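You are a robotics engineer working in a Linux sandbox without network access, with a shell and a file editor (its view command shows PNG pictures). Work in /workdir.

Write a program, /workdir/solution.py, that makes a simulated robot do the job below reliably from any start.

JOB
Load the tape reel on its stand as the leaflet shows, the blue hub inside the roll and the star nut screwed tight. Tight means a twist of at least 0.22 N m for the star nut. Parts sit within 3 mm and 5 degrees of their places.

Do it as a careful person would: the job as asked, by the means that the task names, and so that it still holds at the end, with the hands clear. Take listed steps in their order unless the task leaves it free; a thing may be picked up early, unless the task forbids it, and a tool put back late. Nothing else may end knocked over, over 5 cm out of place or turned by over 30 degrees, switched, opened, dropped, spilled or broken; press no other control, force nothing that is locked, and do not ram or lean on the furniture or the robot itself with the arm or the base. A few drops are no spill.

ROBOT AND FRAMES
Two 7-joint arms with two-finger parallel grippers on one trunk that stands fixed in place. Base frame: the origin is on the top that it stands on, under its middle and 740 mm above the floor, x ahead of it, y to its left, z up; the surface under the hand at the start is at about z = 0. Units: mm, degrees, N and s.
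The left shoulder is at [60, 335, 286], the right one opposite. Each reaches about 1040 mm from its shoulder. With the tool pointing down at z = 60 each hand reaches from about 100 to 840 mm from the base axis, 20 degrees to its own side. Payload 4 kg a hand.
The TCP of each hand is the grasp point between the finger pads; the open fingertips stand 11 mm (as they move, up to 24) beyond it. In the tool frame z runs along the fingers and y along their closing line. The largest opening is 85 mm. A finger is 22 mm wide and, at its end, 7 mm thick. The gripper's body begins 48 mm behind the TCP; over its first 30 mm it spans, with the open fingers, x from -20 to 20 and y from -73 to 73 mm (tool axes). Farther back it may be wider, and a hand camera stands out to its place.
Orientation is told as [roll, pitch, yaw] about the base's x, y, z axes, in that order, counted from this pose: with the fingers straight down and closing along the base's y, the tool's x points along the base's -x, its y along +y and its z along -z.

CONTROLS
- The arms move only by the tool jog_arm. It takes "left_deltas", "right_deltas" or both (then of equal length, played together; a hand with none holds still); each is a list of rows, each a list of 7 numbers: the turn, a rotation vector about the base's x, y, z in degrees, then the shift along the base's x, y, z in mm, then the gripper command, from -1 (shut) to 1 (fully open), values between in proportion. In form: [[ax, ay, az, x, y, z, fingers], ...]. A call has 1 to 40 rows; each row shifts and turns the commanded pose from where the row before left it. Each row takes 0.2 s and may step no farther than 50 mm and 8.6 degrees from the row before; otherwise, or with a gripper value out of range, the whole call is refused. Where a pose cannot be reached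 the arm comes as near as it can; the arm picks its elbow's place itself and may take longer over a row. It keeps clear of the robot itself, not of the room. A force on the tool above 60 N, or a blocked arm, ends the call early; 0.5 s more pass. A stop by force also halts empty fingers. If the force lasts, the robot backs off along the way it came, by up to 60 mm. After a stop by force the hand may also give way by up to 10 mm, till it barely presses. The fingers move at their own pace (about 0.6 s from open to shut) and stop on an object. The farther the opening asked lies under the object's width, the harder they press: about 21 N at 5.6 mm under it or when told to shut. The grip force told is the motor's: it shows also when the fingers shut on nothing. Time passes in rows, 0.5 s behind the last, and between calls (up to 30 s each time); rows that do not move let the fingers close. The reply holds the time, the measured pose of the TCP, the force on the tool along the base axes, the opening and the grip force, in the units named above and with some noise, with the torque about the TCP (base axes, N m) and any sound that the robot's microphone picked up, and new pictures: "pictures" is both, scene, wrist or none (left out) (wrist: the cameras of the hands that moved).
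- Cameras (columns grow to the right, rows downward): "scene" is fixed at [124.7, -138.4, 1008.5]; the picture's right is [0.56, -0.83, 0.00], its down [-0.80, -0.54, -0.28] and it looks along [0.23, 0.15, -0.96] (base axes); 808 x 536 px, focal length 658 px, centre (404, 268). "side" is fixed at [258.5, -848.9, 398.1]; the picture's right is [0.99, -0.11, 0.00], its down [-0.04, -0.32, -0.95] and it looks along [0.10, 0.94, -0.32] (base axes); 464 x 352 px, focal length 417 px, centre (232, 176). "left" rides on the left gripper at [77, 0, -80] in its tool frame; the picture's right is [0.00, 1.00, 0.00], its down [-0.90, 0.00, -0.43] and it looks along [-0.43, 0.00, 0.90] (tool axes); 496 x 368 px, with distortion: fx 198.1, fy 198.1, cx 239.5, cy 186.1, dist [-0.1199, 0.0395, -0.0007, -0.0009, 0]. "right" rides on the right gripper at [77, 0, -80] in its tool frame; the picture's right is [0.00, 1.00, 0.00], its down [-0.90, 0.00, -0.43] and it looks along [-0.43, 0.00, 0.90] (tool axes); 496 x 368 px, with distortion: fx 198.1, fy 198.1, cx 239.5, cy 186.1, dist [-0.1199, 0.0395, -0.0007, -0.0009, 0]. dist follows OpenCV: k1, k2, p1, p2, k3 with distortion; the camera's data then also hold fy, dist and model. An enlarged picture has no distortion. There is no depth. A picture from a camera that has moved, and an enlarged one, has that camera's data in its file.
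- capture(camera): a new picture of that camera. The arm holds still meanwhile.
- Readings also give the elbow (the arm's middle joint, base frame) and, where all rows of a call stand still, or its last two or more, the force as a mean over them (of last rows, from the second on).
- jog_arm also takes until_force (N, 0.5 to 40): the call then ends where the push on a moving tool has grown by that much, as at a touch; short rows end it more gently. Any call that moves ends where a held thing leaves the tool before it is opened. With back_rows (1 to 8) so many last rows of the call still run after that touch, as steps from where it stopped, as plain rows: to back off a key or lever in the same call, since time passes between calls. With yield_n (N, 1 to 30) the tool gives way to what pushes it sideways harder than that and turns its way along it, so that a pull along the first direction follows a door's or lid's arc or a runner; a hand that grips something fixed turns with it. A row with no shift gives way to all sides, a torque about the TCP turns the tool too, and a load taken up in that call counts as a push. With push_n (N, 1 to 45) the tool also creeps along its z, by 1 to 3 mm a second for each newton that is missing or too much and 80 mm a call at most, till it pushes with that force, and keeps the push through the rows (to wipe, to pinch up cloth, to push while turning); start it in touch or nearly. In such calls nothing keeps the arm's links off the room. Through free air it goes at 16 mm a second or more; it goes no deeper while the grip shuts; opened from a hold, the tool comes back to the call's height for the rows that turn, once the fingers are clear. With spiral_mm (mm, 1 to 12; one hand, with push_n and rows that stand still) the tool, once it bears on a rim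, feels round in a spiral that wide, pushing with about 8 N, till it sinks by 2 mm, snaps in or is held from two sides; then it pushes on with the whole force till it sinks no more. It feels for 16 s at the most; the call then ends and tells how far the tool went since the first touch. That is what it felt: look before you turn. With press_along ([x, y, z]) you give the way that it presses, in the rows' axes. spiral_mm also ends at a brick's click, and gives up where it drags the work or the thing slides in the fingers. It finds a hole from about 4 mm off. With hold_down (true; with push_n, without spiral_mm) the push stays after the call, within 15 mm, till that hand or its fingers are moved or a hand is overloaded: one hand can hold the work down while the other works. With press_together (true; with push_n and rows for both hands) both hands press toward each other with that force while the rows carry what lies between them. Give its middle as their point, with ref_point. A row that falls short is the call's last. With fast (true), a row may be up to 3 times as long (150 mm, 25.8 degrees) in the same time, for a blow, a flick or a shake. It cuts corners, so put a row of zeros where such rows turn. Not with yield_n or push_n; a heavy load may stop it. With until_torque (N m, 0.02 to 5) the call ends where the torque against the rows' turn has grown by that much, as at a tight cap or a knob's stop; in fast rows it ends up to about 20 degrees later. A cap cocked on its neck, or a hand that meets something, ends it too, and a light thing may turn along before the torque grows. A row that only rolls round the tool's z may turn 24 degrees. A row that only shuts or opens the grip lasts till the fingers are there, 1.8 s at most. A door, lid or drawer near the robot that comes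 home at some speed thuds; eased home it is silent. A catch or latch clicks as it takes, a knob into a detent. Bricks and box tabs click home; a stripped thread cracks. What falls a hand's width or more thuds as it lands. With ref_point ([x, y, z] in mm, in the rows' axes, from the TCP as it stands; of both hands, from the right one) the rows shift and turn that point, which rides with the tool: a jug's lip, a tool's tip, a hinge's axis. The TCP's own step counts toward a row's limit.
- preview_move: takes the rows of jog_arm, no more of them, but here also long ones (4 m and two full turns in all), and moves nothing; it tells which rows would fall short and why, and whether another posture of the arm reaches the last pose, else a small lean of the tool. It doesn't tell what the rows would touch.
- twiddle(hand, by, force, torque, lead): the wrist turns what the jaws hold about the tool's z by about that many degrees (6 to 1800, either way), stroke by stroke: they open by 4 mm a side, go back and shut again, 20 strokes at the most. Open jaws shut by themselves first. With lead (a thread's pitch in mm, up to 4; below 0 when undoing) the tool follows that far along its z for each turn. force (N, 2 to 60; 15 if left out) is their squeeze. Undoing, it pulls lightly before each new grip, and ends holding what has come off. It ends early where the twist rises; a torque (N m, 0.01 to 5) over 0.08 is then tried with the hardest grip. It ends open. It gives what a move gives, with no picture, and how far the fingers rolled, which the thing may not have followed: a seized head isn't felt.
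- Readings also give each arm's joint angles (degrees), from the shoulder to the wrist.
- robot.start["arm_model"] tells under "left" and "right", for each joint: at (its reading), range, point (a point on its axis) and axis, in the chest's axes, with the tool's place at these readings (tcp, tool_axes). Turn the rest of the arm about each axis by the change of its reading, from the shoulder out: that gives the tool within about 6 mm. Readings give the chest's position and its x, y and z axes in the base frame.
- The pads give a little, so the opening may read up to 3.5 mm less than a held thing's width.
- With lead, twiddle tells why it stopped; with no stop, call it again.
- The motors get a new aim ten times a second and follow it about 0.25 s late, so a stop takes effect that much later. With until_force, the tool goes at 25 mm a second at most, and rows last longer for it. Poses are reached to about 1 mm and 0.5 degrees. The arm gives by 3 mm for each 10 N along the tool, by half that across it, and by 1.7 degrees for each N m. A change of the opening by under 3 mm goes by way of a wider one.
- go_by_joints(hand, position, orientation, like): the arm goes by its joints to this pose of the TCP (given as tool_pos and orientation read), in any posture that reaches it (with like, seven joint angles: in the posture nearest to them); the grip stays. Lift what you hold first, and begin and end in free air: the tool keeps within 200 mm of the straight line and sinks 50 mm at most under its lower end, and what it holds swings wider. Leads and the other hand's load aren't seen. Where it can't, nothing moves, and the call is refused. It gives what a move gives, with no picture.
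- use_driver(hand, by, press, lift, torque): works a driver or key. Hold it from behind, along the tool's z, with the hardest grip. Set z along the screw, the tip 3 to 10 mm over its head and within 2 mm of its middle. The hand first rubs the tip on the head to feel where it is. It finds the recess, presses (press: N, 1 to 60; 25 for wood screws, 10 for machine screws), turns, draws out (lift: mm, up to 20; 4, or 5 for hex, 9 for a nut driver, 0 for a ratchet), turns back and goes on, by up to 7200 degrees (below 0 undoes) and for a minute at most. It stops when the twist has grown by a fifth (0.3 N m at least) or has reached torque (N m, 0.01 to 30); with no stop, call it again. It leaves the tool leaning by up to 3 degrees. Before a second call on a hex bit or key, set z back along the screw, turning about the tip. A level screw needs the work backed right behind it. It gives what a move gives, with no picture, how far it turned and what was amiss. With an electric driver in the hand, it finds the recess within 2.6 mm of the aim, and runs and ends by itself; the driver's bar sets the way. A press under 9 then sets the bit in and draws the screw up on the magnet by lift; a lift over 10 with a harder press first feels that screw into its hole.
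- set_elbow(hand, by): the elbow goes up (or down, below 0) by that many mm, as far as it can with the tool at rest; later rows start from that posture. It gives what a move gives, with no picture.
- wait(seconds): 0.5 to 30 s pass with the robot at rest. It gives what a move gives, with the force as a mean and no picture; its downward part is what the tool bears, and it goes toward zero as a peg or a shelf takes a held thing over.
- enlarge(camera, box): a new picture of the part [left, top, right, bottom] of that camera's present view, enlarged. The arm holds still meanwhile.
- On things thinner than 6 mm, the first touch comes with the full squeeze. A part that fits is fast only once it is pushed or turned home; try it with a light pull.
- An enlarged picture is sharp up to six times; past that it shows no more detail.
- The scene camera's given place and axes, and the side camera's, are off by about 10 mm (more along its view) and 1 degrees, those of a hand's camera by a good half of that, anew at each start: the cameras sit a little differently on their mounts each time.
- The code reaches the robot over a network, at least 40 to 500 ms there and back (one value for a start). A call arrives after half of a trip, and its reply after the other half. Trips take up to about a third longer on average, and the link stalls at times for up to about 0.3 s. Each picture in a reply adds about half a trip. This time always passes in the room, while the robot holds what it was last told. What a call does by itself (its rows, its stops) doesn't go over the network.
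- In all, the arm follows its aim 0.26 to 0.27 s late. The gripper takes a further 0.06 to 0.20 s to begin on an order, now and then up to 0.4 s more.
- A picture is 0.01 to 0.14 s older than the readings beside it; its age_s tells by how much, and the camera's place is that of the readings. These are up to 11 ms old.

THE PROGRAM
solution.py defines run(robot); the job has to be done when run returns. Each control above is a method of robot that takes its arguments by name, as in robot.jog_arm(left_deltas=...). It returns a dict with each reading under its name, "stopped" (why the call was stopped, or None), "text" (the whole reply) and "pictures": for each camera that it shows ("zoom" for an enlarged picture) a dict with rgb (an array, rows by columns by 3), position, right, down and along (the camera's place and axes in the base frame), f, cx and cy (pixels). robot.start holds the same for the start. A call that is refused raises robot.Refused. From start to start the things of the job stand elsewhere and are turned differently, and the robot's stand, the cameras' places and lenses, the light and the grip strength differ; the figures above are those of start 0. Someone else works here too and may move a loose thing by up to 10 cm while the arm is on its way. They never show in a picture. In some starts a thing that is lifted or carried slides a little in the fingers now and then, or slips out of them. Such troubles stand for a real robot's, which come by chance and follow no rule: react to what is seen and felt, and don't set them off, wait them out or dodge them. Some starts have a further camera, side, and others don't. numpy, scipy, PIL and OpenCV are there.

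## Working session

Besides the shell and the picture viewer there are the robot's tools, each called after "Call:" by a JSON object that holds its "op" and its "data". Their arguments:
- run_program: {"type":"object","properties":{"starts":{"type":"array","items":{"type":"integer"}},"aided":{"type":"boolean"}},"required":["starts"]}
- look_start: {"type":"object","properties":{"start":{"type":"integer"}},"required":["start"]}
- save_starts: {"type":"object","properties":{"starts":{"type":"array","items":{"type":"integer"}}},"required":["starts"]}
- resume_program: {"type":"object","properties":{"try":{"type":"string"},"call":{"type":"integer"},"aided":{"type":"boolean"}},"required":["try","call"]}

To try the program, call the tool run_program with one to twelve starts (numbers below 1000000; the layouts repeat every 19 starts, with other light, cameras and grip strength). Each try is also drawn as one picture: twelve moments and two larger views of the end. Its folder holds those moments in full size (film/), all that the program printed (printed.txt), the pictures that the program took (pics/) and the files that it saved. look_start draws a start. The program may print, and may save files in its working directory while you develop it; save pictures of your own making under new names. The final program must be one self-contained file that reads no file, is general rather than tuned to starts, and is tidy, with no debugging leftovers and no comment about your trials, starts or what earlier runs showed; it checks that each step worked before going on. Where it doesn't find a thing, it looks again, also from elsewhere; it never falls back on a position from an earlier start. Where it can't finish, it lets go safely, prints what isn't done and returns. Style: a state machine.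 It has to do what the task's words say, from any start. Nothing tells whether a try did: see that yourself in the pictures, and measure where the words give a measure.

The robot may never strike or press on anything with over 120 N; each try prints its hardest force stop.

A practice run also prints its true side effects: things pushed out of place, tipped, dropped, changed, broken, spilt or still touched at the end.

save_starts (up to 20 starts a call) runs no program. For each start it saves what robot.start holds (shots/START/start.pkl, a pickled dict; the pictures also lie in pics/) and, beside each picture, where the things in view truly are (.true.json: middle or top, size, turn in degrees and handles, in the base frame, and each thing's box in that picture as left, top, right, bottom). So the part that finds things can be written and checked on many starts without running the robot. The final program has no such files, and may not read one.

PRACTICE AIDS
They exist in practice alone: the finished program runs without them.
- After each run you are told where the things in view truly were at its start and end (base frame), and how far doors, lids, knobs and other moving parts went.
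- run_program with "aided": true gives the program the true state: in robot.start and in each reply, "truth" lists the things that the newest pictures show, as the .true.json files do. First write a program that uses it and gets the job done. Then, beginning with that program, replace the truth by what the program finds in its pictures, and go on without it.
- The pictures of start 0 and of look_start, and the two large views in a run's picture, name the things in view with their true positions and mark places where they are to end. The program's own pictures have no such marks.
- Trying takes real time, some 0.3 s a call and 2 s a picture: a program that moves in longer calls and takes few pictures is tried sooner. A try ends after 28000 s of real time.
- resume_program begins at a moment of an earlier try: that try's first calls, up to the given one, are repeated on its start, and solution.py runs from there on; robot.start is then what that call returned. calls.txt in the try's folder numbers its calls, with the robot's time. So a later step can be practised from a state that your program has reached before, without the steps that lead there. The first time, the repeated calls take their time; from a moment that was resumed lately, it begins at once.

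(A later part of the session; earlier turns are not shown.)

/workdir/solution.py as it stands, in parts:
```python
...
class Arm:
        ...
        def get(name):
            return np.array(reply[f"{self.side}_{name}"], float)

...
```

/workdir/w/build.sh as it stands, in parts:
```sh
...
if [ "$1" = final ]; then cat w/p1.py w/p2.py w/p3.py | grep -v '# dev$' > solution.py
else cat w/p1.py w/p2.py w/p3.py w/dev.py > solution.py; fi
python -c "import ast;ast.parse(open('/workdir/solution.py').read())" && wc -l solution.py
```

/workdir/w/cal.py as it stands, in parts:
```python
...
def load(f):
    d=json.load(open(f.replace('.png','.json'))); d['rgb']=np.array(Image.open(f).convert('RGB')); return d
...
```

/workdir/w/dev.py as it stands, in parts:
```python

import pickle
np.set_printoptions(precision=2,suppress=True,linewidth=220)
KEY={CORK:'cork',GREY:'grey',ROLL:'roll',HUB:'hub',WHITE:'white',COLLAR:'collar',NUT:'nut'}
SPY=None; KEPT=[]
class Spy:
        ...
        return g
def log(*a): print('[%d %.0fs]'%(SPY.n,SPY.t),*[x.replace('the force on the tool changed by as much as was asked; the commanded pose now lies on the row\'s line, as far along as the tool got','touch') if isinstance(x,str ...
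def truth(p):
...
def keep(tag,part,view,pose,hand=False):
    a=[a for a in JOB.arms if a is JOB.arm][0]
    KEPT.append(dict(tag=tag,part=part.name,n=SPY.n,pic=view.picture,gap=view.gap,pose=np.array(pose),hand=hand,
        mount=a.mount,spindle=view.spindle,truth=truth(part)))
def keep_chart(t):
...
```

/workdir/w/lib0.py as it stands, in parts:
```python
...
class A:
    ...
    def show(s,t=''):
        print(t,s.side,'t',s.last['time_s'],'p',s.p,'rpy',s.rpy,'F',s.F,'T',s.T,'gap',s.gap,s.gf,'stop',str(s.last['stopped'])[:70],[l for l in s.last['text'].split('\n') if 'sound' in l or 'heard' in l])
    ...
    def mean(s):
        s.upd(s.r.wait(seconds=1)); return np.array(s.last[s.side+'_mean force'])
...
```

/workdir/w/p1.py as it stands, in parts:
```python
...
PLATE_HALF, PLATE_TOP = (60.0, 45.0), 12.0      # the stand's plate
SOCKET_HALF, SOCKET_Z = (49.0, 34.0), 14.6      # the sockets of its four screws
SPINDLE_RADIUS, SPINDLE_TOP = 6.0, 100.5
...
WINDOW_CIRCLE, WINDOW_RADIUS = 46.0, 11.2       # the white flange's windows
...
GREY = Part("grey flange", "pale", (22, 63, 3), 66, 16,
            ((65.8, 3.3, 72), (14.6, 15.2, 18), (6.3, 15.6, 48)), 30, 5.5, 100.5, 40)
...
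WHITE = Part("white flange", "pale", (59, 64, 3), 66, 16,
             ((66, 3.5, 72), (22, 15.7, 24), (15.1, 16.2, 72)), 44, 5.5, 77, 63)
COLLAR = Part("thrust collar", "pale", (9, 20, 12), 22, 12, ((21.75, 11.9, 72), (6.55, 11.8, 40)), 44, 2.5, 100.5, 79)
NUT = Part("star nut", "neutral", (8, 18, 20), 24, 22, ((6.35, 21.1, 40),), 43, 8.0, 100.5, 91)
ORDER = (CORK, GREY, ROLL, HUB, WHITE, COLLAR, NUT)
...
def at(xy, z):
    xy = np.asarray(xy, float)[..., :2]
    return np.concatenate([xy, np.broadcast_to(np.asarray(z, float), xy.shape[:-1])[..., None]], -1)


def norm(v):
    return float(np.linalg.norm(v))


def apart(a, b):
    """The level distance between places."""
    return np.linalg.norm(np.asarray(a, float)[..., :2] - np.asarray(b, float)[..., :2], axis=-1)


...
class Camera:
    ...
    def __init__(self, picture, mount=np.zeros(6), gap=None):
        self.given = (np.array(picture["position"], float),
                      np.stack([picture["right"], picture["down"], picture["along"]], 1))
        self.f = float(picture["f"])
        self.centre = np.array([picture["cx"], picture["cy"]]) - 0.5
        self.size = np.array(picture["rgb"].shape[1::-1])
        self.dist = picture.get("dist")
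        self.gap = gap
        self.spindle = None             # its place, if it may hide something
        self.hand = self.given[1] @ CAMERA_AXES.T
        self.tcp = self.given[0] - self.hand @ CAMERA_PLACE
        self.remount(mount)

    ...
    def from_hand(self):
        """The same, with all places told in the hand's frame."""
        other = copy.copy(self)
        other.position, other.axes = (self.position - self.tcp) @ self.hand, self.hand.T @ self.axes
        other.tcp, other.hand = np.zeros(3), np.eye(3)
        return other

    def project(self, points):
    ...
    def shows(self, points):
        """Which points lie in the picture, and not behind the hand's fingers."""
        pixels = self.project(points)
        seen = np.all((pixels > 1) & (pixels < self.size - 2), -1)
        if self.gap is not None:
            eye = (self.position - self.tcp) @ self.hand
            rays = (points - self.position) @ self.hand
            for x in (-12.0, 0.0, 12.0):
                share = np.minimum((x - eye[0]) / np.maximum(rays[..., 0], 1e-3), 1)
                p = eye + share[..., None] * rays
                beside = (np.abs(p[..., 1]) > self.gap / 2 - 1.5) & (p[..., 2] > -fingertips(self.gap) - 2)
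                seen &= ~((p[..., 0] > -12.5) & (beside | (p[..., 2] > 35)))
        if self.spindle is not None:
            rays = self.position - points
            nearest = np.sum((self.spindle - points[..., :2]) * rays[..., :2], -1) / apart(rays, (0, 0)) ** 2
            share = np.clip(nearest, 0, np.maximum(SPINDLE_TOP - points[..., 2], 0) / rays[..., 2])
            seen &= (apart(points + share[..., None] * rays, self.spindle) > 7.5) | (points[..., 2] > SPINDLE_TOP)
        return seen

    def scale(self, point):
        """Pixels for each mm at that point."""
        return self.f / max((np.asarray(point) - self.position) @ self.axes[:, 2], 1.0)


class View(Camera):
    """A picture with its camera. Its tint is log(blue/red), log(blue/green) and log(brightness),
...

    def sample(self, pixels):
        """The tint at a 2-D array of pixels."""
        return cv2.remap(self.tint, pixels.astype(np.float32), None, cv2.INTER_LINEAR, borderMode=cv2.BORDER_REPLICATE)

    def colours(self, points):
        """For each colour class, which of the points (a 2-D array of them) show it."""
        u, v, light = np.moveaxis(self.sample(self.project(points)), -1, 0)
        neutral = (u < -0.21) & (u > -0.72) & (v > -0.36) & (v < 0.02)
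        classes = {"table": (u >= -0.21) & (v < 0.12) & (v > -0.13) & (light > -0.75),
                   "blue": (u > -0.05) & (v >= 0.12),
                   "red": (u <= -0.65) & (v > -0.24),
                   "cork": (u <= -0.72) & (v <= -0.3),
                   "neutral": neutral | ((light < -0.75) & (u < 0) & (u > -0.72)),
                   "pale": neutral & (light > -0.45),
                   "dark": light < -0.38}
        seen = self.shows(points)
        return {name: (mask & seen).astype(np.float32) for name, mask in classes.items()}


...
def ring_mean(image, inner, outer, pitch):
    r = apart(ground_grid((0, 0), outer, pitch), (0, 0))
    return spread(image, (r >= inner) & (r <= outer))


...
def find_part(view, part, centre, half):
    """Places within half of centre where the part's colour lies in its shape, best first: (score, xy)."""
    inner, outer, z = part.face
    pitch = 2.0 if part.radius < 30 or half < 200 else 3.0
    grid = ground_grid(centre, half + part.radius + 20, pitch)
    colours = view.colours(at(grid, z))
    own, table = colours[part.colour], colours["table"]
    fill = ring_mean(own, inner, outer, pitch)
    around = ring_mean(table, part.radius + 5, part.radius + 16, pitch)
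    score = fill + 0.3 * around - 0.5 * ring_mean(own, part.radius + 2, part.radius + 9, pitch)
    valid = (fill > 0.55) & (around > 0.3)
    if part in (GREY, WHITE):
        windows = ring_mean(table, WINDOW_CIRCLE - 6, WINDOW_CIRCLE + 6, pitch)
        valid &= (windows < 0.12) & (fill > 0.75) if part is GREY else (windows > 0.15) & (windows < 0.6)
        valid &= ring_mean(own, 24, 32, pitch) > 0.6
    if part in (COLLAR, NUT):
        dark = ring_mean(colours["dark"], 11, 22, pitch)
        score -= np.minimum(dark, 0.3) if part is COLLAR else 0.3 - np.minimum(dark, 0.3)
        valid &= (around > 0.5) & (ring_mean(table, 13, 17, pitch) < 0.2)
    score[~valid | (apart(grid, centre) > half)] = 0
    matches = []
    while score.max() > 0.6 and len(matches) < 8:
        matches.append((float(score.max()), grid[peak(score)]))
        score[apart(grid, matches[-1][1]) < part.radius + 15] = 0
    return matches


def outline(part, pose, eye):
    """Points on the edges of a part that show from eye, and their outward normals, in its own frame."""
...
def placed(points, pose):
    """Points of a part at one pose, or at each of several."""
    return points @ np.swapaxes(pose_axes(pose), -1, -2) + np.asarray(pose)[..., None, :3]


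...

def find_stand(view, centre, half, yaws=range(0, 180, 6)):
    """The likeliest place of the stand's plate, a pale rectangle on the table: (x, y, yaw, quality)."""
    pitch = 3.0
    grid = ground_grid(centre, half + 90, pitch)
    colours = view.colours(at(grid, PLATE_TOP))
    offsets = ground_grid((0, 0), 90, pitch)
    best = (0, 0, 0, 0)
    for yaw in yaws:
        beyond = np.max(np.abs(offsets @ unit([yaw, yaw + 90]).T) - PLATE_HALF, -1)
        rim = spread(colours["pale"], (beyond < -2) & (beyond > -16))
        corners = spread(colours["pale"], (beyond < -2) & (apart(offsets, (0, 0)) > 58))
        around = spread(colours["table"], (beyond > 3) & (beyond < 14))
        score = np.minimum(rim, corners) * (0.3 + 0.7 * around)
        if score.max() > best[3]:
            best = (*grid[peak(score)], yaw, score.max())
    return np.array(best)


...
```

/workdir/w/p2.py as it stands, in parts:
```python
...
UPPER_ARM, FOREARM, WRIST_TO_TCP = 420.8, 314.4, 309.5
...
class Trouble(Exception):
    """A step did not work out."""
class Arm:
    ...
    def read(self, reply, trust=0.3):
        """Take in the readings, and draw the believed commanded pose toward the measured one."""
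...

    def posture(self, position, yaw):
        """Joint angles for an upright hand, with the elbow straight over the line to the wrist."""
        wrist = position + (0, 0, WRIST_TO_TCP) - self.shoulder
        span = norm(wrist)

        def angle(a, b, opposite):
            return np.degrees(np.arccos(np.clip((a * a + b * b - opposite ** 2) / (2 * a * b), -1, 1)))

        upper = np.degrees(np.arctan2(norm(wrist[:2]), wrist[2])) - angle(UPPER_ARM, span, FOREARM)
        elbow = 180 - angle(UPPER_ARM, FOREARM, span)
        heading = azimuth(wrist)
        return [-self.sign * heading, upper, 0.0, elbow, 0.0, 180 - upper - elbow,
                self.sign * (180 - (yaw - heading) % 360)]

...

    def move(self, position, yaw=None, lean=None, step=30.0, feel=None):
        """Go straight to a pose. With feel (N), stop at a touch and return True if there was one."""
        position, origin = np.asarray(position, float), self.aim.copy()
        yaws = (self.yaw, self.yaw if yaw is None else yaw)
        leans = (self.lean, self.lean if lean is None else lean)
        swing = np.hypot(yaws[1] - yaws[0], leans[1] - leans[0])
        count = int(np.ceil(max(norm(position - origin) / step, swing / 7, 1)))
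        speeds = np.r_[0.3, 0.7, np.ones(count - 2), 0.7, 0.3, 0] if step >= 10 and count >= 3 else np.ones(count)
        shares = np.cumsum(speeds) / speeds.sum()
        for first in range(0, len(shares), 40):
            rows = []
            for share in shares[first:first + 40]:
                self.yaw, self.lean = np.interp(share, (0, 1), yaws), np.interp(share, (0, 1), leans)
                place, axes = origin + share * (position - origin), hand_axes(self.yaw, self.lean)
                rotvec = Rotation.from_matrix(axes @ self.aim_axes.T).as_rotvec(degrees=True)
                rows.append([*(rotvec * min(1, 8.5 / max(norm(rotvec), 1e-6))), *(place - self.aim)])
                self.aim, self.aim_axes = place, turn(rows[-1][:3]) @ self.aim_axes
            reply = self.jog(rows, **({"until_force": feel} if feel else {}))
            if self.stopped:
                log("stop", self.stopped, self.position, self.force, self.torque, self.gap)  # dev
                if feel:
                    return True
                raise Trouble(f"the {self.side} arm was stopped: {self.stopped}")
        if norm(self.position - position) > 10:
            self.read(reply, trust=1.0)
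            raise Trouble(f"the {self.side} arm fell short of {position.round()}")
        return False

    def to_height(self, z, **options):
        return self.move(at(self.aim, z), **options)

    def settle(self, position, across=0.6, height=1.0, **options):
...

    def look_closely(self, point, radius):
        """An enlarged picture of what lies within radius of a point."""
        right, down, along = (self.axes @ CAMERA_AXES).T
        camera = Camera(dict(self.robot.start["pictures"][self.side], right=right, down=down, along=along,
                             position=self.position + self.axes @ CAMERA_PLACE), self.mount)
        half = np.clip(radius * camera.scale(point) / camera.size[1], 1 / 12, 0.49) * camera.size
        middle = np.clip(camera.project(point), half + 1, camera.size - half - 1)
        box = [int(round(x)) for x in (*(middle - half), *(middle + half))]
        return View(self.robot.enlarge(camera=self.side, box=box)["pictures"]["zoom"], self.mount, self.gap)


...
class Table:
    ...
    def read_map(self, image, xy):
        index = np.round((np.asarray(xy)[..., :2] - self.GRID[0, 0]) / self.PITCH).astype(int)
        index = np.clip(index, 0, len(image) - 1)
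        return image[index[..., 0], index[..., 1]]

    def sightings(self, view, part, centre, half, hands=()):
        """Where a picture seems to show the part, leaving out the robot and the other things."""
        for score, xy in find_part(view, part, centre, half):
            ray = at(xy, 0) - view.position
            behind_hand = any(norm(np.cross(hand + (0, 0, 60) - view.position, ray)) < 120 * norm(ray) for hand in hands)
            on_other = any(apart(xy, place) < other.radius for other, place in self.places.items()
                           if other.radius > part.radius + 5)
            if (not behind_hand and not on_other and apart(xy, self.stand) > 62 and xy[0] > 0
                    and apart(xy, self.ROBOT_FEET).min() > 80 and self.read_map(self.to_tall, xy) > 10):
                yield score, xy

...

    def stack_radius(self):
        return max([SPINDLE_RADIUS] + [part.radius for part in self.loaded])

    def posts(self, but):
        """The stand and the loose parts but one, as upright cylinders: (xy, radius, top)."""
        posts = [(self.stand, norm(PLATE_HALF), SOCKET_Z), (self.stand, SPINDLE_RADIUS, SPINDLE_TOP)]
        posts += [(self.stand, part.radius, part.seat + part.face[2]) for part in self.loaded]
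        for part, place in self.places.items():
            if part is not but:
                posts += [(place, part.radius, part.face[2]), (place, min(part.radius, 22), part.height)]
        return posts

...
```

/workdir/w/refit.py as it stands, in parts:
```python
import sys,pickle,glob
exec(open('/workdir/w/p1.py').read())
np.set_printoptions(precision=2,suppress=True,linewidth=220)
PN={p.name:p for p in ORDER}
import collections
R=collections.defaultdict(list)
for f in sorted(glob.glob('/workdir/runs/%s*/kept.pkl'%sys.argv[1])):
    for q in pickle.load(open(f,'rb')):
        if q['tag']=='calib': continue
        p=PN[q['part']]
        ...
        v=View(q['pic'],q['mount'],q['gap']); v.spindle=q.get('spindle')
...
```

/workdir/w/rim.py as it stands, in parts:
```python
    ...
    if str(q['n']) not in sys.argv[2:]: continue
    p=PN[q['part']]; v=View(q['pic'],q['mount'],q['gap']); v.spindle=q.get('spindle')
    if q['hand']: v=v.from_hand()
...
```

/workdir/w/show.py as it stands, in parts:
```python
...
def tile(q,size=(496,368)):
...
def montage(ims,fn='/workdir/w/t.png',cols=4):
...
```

```bash
cd /workdir; for k in 4 6 10 11 12 14 18; do echo "### $k"; grep -e '^[a-z_]*: ' -e LOST -e sound -e 'hold steady' -e 'bears at' -e mouth -e circled -e 'set down' runs/017_start$k/printed.txt | sed -e 's/\[(\[.*//' | cut -c1-150 | awk '/hold steady/{ if ($0 ~ /slid \[[ -]*[0-9.]+ +[-0-9. ]*/) print; next} {print}' | python -c "
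import sys,re
for l in sys.stdin:
    if 'hold steady' in l:
        m=re.search(r'steady \[(.*?)\] ([\d.]+) slid \[(.*?)\] ([\d.]+)',l); s=[float(x) for x in m[3].split()]
        if abs(s[2])<2 and abs(s[0])<2 and float(m[4])>.8: continue
    if 'bears' in l:
        h=float(l.split()[4]) if l.split()[4]!='None' else -1
        if min(abs(h-x) for x in (30,40,43,63,79))<.7: continue
    print(l,end='')
"; done; grep -B14 -A6 'fell short' runs/017_start*/printed.txt | cut -c1-210 | head -50
```

```text
### 4
carry: the right arm fell short of [399.   7.  34.]
set_down: the right arm fell short of [420. -10.  28.]
[189 308s] set down at 0.20030152526476286
### 6
[55 135s] bears at 87.30173174870805 [0.27 0.06] [-2.8 -1.8 -1. ] [-0.01  0.05 -0.01]
carry: the right arm was stopped: stopped in row 7 (right hand): the held thing left the tool; the commanded pose is now the measured one
[80 177s] LOST at [311.25 -10.91 108.9 ] 0.2
[85 183s] LOST truth 
[244 448s] hold steady [ 0.33 -0.07  0.    0.    0.    0.  ] 0.29 slid [ 0.71  0.01 -5.72 -0.37 -1.22  0.48] 0.78 
### 10
[50 116s] bears at 87.50072200088158 [ 0.35 -0.54] [-1.5  1.2  0.1] [ 0.04  0.03 -0.01]
grasp: the thrust collar is no longer where it was
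[213 376s] bears at 80.0952731395745 [-0.32  0.16] [-0.6 -0.5  0.2] [ 0.03 -0.02  0.01]
screw: the star nut isn't tight
find: the star nut isn't seen anywhere
### 11
[49 103s] set down at 0.0028938475336843794
[107 193s] bears at 41.03616649862988 [0.32 0.16] [-0.9  0.3  0.1] [ 0.   -0.04  0.02]
grasp: the thrust collar is no longer where it was
grasp: the thrust collar is no longer where it was
grasp: the thrust collar is no longer where it was
grasp: the thrust collar is no longer where it was
grasp: the thrust collar is no longer where it was
grasp: the thrust collar is no longer where it was
### 12
grasp: the cork ring is no longer where it was
[73 165s] mouth [ 0.74 -0.24 -1.6 ]
[74 172s] circled None [-0.17  0.22 -4.9 ] [-0.1 -0.3 -0.3]
[76 175s] bears at 83.80109734828692 [-0.16  0.25] [ 2.8 -2.7 -1.1] [-0.03 -0.03 -0.03]
[109 237s] bears at 85.23877146012072 [-0.1   0.06] [ 1.   0.7 -1. ] [0.04 0.   0.02]
[143 306s] bears at 40.799549398504 [ 0.48 -0.92] [ 0.4  0.  -0.1] [0.02 0.   0.04]
[199 400s] set down at 0.14855330009682532
[252 482s] mouth [-0.23 -0.06 -2.  ]
[253 489s] circled None [ 0.11 -0.44 -4.3 ] [-2.9  0.4  0.1]
[255 492s] bears at 87.50000000000001 [ 0.05 -0.12] [-1.  -0.4 -0.3] [ 0.04 -0.02  0.  ]
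### 14
grasp: the white flange is no longer where it was
[228 381s] mouth [ 0.31  0.03 -1.7 ]
[229 388s] circled None [ 0.42  0.05 -5.2 ] [-1.9 -0.3 -0.6]
[231 390s] bears at 94.49882783164226 [0.22 0.15] [-2.4 -0.5  1.5] [-0.01  0.04 -0.01]
[232 391s] bears at 94.39884807905096 [0.21 0.13] [-1.4 -0.8  1.2] [ 0.02  0.02 -0.02]
[233 392s] bears at 93.398660778297 [0.17 0.12] [-1.5  0.7  0. ] [-0.02  0.06 -0.02]
[234 394s] bears at 92.59893957930574 [0.06 0.06] [-1.2 -0.3  0.2] [ 0.02  0.03 -0.01]
[236 399s] bears at 91.79911840227548 [-0.38  0.07] [-1.  -2.5 -0.7] [-0.07  0.06 -0.02]
[237 400s] bears at 91.0985171387021 [-0.07  0.15] [-0.2 -2.6  0.2] [-0.04  0.06 -0.02]
seat: the thrust collar doesn't go down to its seat
[242 413s] set down at 2.799126879635054
[262 442s] hold steady [ 0.26 -0.41  0.    0.    0.    0.  ] 0.82 slid [-1.11  0.24  2.29  2.15  0.17  0.  ] 0.89 
[265 448s] bears at 93.79909409735704 [ 0.94 -0.11] [-0.4  0.4  1.1] [ 0.03 -0.02 -0.01]
### 18
[73 144s] set down at 0.1999999999999993
[158 262s] mouth [ 0.29  0.39 -1.52]
[159 269s] circled None [ 0.65 -0.5  -3.82] [-0.2  2.3 -0.6]
[161 271s] bears at 74.67937389339644 [ 0.6  -0.49] [ 0.9  2.  -0.1] [ 0.04 -0.02  0.  ]
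[162 272s] bears at 74.47937389339646 [ 0.5  -0.39] [1.1 2.  0.8] [ 0.08 -0.02 -0.02]
[221 366s] mouth [ 0.22 -0.07 -1.5 ]
[222 373s] circled None [ 0.42 -0.59 -5.2 ] [-1.4 -1.4 -0.4]
[224 376s] bears at 87.59606270955732 [ 0.11 -0.27] [-0.9 -0.3  1.4] [-0.03  0.03 -0.03]
[226 382s] bears at 87.50022895285117 [-0.01 -0.22] [-2.6 -1.5  0.8] [-0.02  0.04  0.01]
[227 384s] bears at 87.50367317210407 [ 0.02 -0.27] [-3.  -2.   1.9] [-0.05  0.09  0.01]
[228 385s] bears at 87.49640698744672 [ 0.1 -0.3] [-2.7 -1.2  1.2] [-0.04  0.06 -0.02]
runs/017_start4/printed.txt-[164 273s] at entry [0.56 0.04 3.7 ]
runs/017_start4/printed.txt-[165 276s] == SEAT white flange
runs/017_start4/printed.txt-[167 280s] stop stopped in row 10 (right hand): touch [331.63  89.84  90.81] [0.  0.1 1. ] [0.04 0.03 0.  ] 44.0
runs/017_start4/printed.txt-[167 280s] bears at 63.0005295344411 [ 0.31 -0.07] [0.  0.1 1. ] [0.04 0.03 0.  ]
runs/017_start4/printed.txt-[171 284s] == VERIFY white flange
runs/017_start4/printed.txt-[173 285s] verify [ 0.76 -0.13  0.    0.    0.   10.83] 0.98 [([333.0, 90.0, 71.0], 132.0, 0)] free [ 0.66 -0.14 -0.33 -0.04 -0.13 10.83]
runs/017_start4/printed.txt-[173 285s] == FIND thrust collar
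runs/017_start4/printed.txt-[173 285s] plan [0.0, 'right', 217.0, 0.0]
runs/017_start4/printed.txt-[176 288s] found [444.87 -48.72   0.     0.     0.     0.  ] 1.0 [([445.0, -49.0, 6.0], 104.0, 0)]
runs/017_start4/printed.txt-[176 288s] == GRASP thrust collar
runs/017_start4/printed.txt-[176 288s] plan [0.0, 'right', 216.5, 0.0]
runs/017_start4/printed.txt-[180 295s] low [444.76 -48.7    0.     0.     0.     0.  ] 0.99 [([445.0, -49.0, 6.0], 104.0, 0)]
runs/017_start4/printed.txt-[185 300s] grip [   0.24   -0.08  -24.02    0.     -0.   -216.45] 0.99 43.5
runs/017_start4/printed.txt-[185 300s] == CARRY thrust collar
runs/017_start4/printed.txt:carry: the right arm fell short of [399.   7.  34.]
runs/017_start4/printed.txt-[187 303s] == RECOVER thrust collar
runs/017_start4/printed.txt-[187 303s] == SET_DOWN thrust collar
runs/017_start4/printed.txt-[187 303s] spot [420. -10.]
runs/017_start4/printed.txt:set_down: the right arm fell short of [420. -10.  28.]
runs/017_start4/printed.txt-[188 305s] == RECOVER thrust collar
runs/017_start4/printed.txt-[188 305s] == SET_DOWN thrust collar
runs/017_start4/printed.txt-[188 305s] spot [420. -10.]
runs/017_start4/printed.txt-[189 308s] stop stopped in row 11 (right hand): touch [416.43  -4.66  24.21] [-0.2  0.1  0.9] [0.01 0.   0.  ] 43.5
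runs/017_start4/printed.txt-[189 308s] set down at 0.20030152526476286
runs/017_start4/printed.txt-[193 314s] == FIND thrust collar
```

```bash
cd /workdir; python - <<'E'
import sys
sys.argv=['x']
exec(open('w/show.py').read().split("if __name__")[0])
K=lambda r:[q for q in pickle.load(open(f'runs/017_start{r}/kept.pkl','rb')) if q['tag']!='calib']
a=[q for q in K(11) if 'collar' in q['part']][:2]+[q for q in K(10) if 'nut' in q['part']][1:4]+[q for q in K(6) if 'nut' in q['part'] and q['tag']=='hold']+[q for q in K(10) if 'collar' in q['part'] and q['tag'] in('hold','verify')]
montage([tile(q) for q in a])
E
```

```text
(no output)
```

View /workdir/w/t.png

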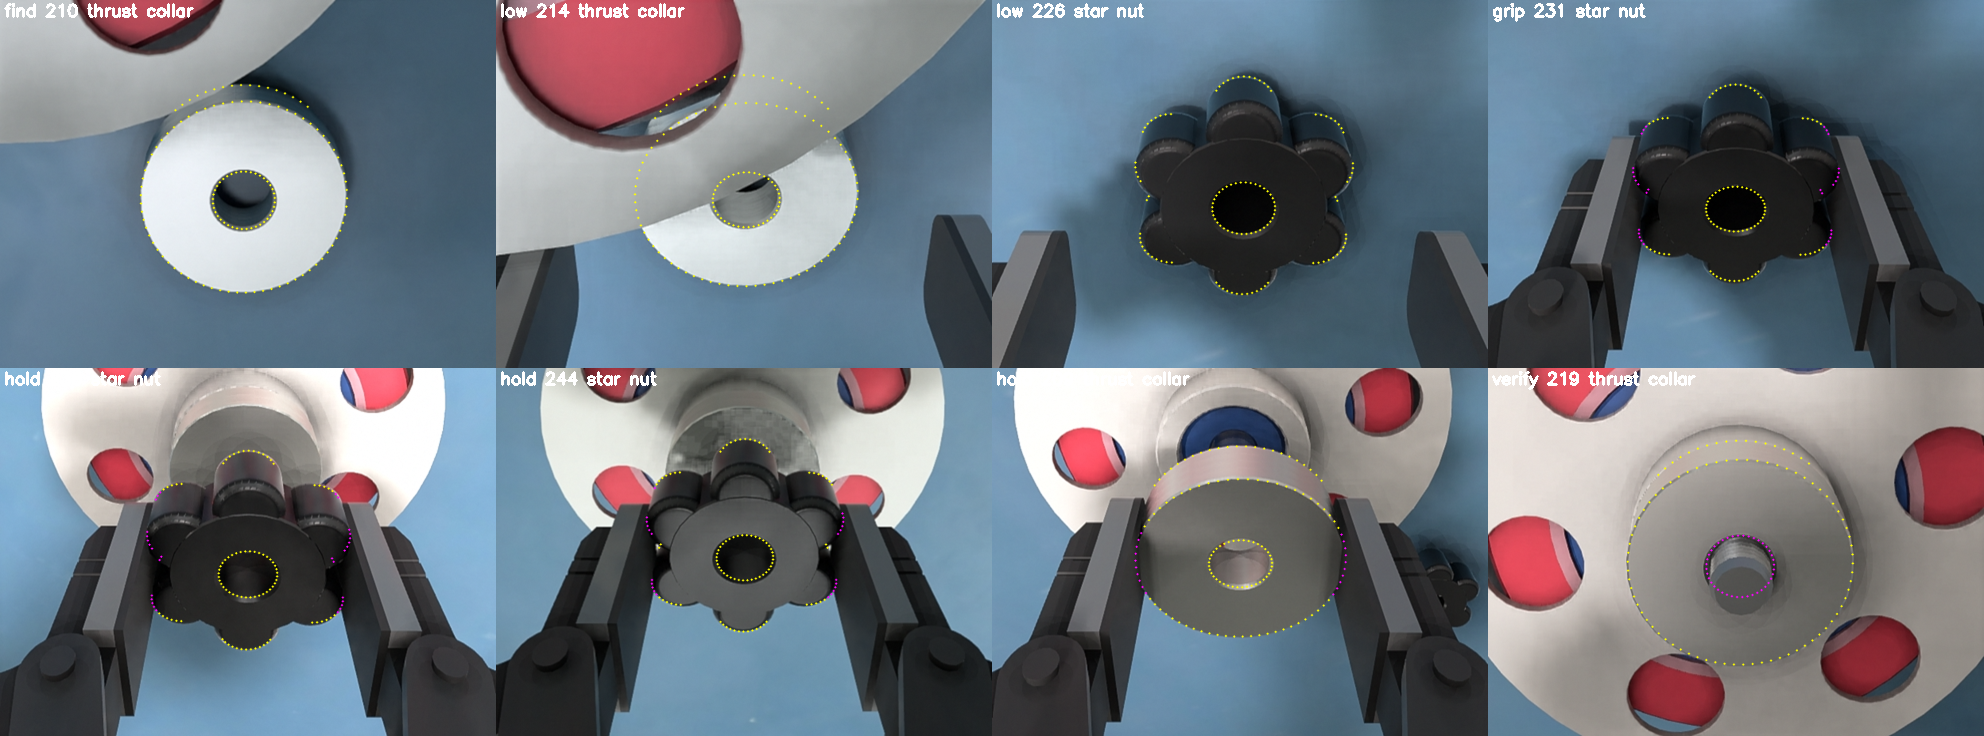

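```bash
cd /workdir; cat > w/xlib.py <<'E'
import numpy as np
np.set_printoptions(precision=2,suppress=True,linewidth=220)
S='left'
def show(tag,r):
    t=[(t['centre'],t['yaw'],t.get('tilt')) for t in r.get('truth') or [] if 'nut' in t['name']]
    print(tag,r.get('time_s'),r.get(S+'_tool_pos'),r.get(S+'_orientation'),'F',r.get(S+'_contact_force'),'T',r.get(S+'_ft_torque'),r.get(S+'_finger_gap'),str(r.get('stopped'))[:70],t)
    return r
E
cat w/xlib.py > solution.py; cat >> solution.py <<'E'
def run(robot):
    show('start',robot.start)
    show('wait',robot.wait(seconds=0.6))
    robot.enlarge(camera=S,box=[170,130,310,234])
    r=show('tw',robot.twiddle(hand=S,by=30,lead=1.75,torque=.35,force=15)); print(r['text'])
    robot.enlarge(camera=S,box=[170,130,310,234])
    r=show('tw',robot.twiddle(hand=S,by=60,lead=1.75,torque=.35,force=15))
    robot.enlarge(camera=S,box=[170,130,310,234])
    show('wait',robot.wait(seconds=0.6))
E
```

```text
(no output)
```

Call:
{"op": "resume_program", "data": {"try": "runs/017_start10", "call": 241, "aided": true}}

```text
start 10: the program ran to its end; ended at 417 s after 7 calls; force stops 0; side effects: none; picture: runs/018_start10/film.png
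truly, at the start (base frame, mm): cork brake ring middle [511.0, -98.0, 5.0], turned 98.0 degrees; grey flange middle [713.0, 148.0, 8.0], turned -120.0 degrees; fresh tape roll middle [695.0, -48.0, 10.0], turned 180.0 degrees; blue core hub middle [551.0, 127.0, 17.0], turned 129.0 degrees; white flange middle [241.0, -60.0, 8.0], turned 21.0 degrees; thrust collar middle [398.0, 127.0, 6.0], turned 141.0 degrees; star nut middle [392.0, -25.0, 11.0], turned -24.0 degrees; leaflet middle [500.0, -320.0, 133.0], turned -177.0 degrees
truly, at the end (base frame, mm): cork brake ring middle [540.0, 18.0, 35.0], turned 97.0 degrees; grey flange middle [540.0, 18.0, 48.0], turned -121.0 degrees; fresh tape roll middle [540.0, 19.0, 53.0], turned 179.0 degrees; blue core hub middle [540.0, 18.0, 60.0], turned 129.0 degrees; white flange middle [540.0, 19.0, 71.0], turned 20.0 degrees; thrust collar middle [398.0, 127.0, 6.0], turned 141.0 degrees; star nut middle [392.0, -25.0, 11.0], turned -24.0 degrees; leaflet middle [500.0, -320.0, 133.0], turned -177.0 degrees
start 409.0 [541.3, 19.1, 143.5] [-0.5, 0.4, -153.4] F [0.1, -0.4, -0.7] T [0.03, 0.01, -0.02] 0.1 None [([392.0, -25.0, 11.0], -24.0, 0)]
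wait 410.3 [541.2, 19.0, 143.8] [-0.5, 0.4, -153.4] F [0.4, -0.7, -0.7] T [-0.01, 0.0, 0.0] 0.1 None [([392.0, -25.0, 11.0], -24.0, 0)]
tw 412.9 [541.2, 19.0, 143.8] [-0.5, 0.4, -153.4] F [0.5, 0.6, 0.0] T [-0.03, 0.05, 0.03] 0.1 the jaws are shut, and hold nothing [([392.0, -25.0, 11.0], -24.0, 0)]
time_s: 412.9
left_tool_pos: [541.2, 19.0, 143.8]
left_orientation: [-0.5, 0.4, -153.4]
left_contact_force: [0.5, 0.6, 0.0]
left_mean force: [0.05, -0.07, -0.05]
left_ft_torque: [-0.03, 0.05, 0.03]
left_finger_gap: 0.1
left_grip_force: 34.4
left_joint angles: [32.3, 43.8, -1.5, 72.0, 1.8, 64.5, -60.7]
left_elbow: [308.9, 181.1, 589.3]
right_tool_pos: [254.7, -320.0, 389.6]
right_orientation: [-0.1, 0.1, -176.2]
right_contact_force: [0.0, -0.4, -0.1]
right_mean force: [0.03, -0.1, 0.01]
right_ft_torque: [-0.03, 0.01, 0.02]
right_finger_gap: 85.4
right_grip_force: 0.0
right_joint angles: [3.5, -16.6, 0.7, 104.7, 0.1, 91.7, 0.9]
right_elbow: [-59.5, -344.3, 689.7]
chest position: [-0.0, 0.1, 285.8]
chest axes: [[1.0, 0.0, 0.0], [0.0, 1.0, 0.0], [0.0, 0.0, 1.0]]
fingers rolled: 0.0
strokes: 0
stopped: the jaws are shut, and hold nothing
tw 415.4 [541.2, 19.0, 143.8] [-0.5, 0.4, -153.4] F [0.3, -0.4, 0.1] T [0.0, -0.02, 0.0] 0.1 the jaws are shut, and hold nothing [([392.0, -25.0, 11.0], -24.0, 0)]
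wait 416.9 [541.2, 19.0, 143.8] [-0.5, 0.4, -153.4] F [0.3, 0.1, -0.5] T [-0.01, -0.02, 0.0] 0.1 None [([392.0, -25.0, 11.0], -24.0, 0)]
```

```bash
cd /workdir; python - <<'E'
s=open('w/p1.py').read()
s=s.replace("        self.spindle = None             # its place, if it may hide something\n","        self.posts = []                 # upright cylinders that may hide something: (xy, radius, top)\n")
s=s.replace("""        other.tcp, other.hand = np.zeros(3), np.eye(3)
""","""        other.shows = lambda points: self.shows(self.tcp + points @ self.hand.T)
""")
s=s.replace('''"""Which points lie in the picture, and not behind the hand's fingers."""''','''"""Which points lie in the picture, and not behind the hand's fingers or a post."""''')
old=s[s.index("        if self.spindle is not None:"):s.index("        return seen\n")]
s=s.replace(old,'''        for xy, radius, top in self.posts:
            rays = self.position - points
            nearest = np.sum((xy[:2] - points[..., :2]) * rays[..., :2], -1) / apart(rays, (0, 0)) ** 2
            share = np.clip(nearest, 0, np.maximum(top - points[..., 2], 0) / rays[..., 2])
            seen &= (apart(points + share[..., None] * rays, xy) > radius + 1.5) | (points[..., 2] > top)
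''')
s=s.replace('''    def sample(self, pixels):''','''    def blank(self, points, radius):
        """Leave out what lies in and behind balls round these points."""
        for point in points:
            if self.scale(point) * radius < self.size[1] / 2:
                middle = tuple(int(x) for x in self.project(point))
                cv2.circle(self.tint, middle, int(radius * self.scale(point)), (np.nan,) * 3, -1)

    def sample(self, pixels):''')
s=s.replace('''                   "dark": light < -0.38}''','''                   "dark": light < -0.38,
                   "any": np.isfinite(light)}''')
old=s[s.index('    own, table = colours[part.colour], colours["table"]'):s.index("    score[~valid")]
s=s.replace(old,'''
    def share(colour, inner, outer):
        return ring_mean(colours[colour], inner, outer, pitch) / np.maximum(ring_mean(colours["any"], inner, outer, pitch), 0.75)

    fill = share(part.colour, *part.face[:2])
    around = share("table", part.radius + 5, part.radius + 16)
    score = fill + 0.3 * around - 0.5 * share(part.colour, part.radius + 2, part.radius + 9)
    valid = (fill > 0.55) & (around > 0.3)
    if part in (GREY, WHITE):
        windows = share("table", WINDOW_CIRCLE - 6, WINDOW_CIRCLE + 6)
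        valid &= (windows < 0.12) & (fill > 0.75) if part is GREY else (windows > 0.15) & (windows < 0.6)
        valid &= share(part.colour, 24, 32) > 0.6
    if part in (COLLAR, NUT):
        dark = np.minimum(share("dark", 11, 22), 0.3)
        score -= dark if part is COLLAR else 0.3 - dark
        valid &= (around > 0.5) & (share("table", 13, 17) < 0.2)
''')
s=s.replace('''    inner, outer, z = part.face
    pitch = 2.0 if''','''    pitch = 2.0 if''').replace("colours = view.colours(at(grid, z))","colours = view.colours(at(grid, part.face[2]))")
s=s.replace('''def find_stand(''','''def in_sight(view, part, pose):
    """The share of a part's outline that nothing known hides."""
    return float(view.shows(placed(outline(part, pose, view.position)[0], pose)).mean())


def find_stand(''')
open('w/p1.py','w').write(s)

s=open('w/p2.py').read()
s=s.replace('''    def posture(self''','''    def limbs(self):
        """Points along the arm, from its foot to the hand."""
        joints = [at(self.shoulder, 0), self.shoulder, self.elbow, self.position + self.axes[:, 2] * WRIST_TO_TCP, self.position]
        return np.vstack([np.linspace(a, b, 14) for a, b in zip(joints, joints[1:])])

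    def posture(self''')
s=s.replace('''        if norm(self.position - position) > 10:
            self.read(reply, trust=1.0)
            raise Trouble(f"the {self.side} arm fell short of {position.round()}")
        return False''','''        if norm(self.position - position) > 10:
            log("short", position, reply["text"])  # dev
            if not again:
                self.read(reply, trust=1.0)
                raise Trouble(f"the {self.side} arm fell short of {position.round()}")
            self.read(self.robot.set_elbow(hand=self.side, by=200), trust=1.0)
            return self.move(position, yaws[1], leans[1], step, feel, again=False)
        return False''')
s=s.replace("step=30.0, feel=None):","step=30.0, feel=None, again=True):")
s=s.replace('''    def look_closely(self, point, radius):
        """An enlarged picture of what lies within radius of a point."""''','''    def look_closely(self, point, radius, posts=()):
        """An enlarged picture of what lies within radius of a point, perhaps behind some posts."""''')
s=s.replace('''        return View(self.robot.enlarge(camera=self.side, box=box)["pictures"]["zoom"], self.mount, self.gap)
''','''        view = View(self.robot.enlarge(camera=self.side, box=box)["pictures"]["zoom"], self.mount, self.gap)
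        view.posts = posts
        return view
''')
old=s[s.index("    def sightings("):s.index("    def stack_radius")]
s=s.replace(old,'''    def sightings(self, view, part, centre, half):
        """Where a picture seems to show the part, leaving out the robot and the other things."""
        for score, xy in find_part(view, part, centre, half):
            on_other = any(apart(xy, place) < other.radius for other, place in self.places.items()
                           if other.radius > part.radius + 5)
            if (not on_other and apart(xy, self.stand) > 62 and xy[0] > 0
                    and apart(xy, self.ROBOT_FEET).min() > 80 and self.read_map(self.to_tall, xy) > -10):
                yield score, xy

    def note(self, view, centre, half):
        """Bring the places of the loose parts up to date with a picture."""
        for part in sorted(set(ORDER) - set(self.loaded), key=lambda part: (-part.radius, part.name)):
            for score, xy in self.sightings(view, part, centre, half):
                if score > 1.15 and apart(xy, self.places.get(part, xy)) < 140:
                    self.places[part] = xy
                    break

''')
old=s[s.index("    def posts(self"):s.index("        for part, place in self.places.items():\n            if part is not but")]
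s=s.replace(old,'''    def stack(self):
        """The spindle and what sits on it, as upright cylinders: (xy, radius, top)."""
        return [(self.stand, SPINDLE_RADIUS, SPINDLE_TOP)] + [(self.stand, part.radius, part.seat + part.face[2])
                                                              for part in self.loaded]

    def posts(self, but):
        """The stand, its load and the loose parts but one, as upright cylinders."""
        posts = [(self.stand, norm(PLATE_HALF), SOCKET_Z)] + self.stack()
''')
open('w/p2.py','w').write(s)

s=open('w/dev.py').read()
s=s.replace("def log(*a): print(","LOG=open('log.txt','w')\ndef log(*a): _print(")
s=s.replace("if isinstance(x,str) else x for x in a])","if isinstance(x,str) else x for x in a],file=LOG,flush=True)")
s=s.replace("import pickle\n","import pickle\n_print=print\ndef print(*a): _print('[%d]'%SPY.n,*a); log('!!',*a)\n",1)
s=s.replace("spindle=view.spindle","posts=view.posts")
open('w/dev.py','w').write(s)
s=open('w/show.py').read()
s=s.replace("v.spindle=q.get('spindle')","v.posts=q.get('posts',())")
open('w/show.py','w').write(s)
for f in ('w/refit.py','w/rim.py'):
    s=open(f).read().replace("v.spindle=q.get('spindle')","v.posts=q.get('posts',())"); open(f,'w').write(s)
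E
grep -n "spindle\|hands" w/p3.py | wc -l
```

```text
28
```

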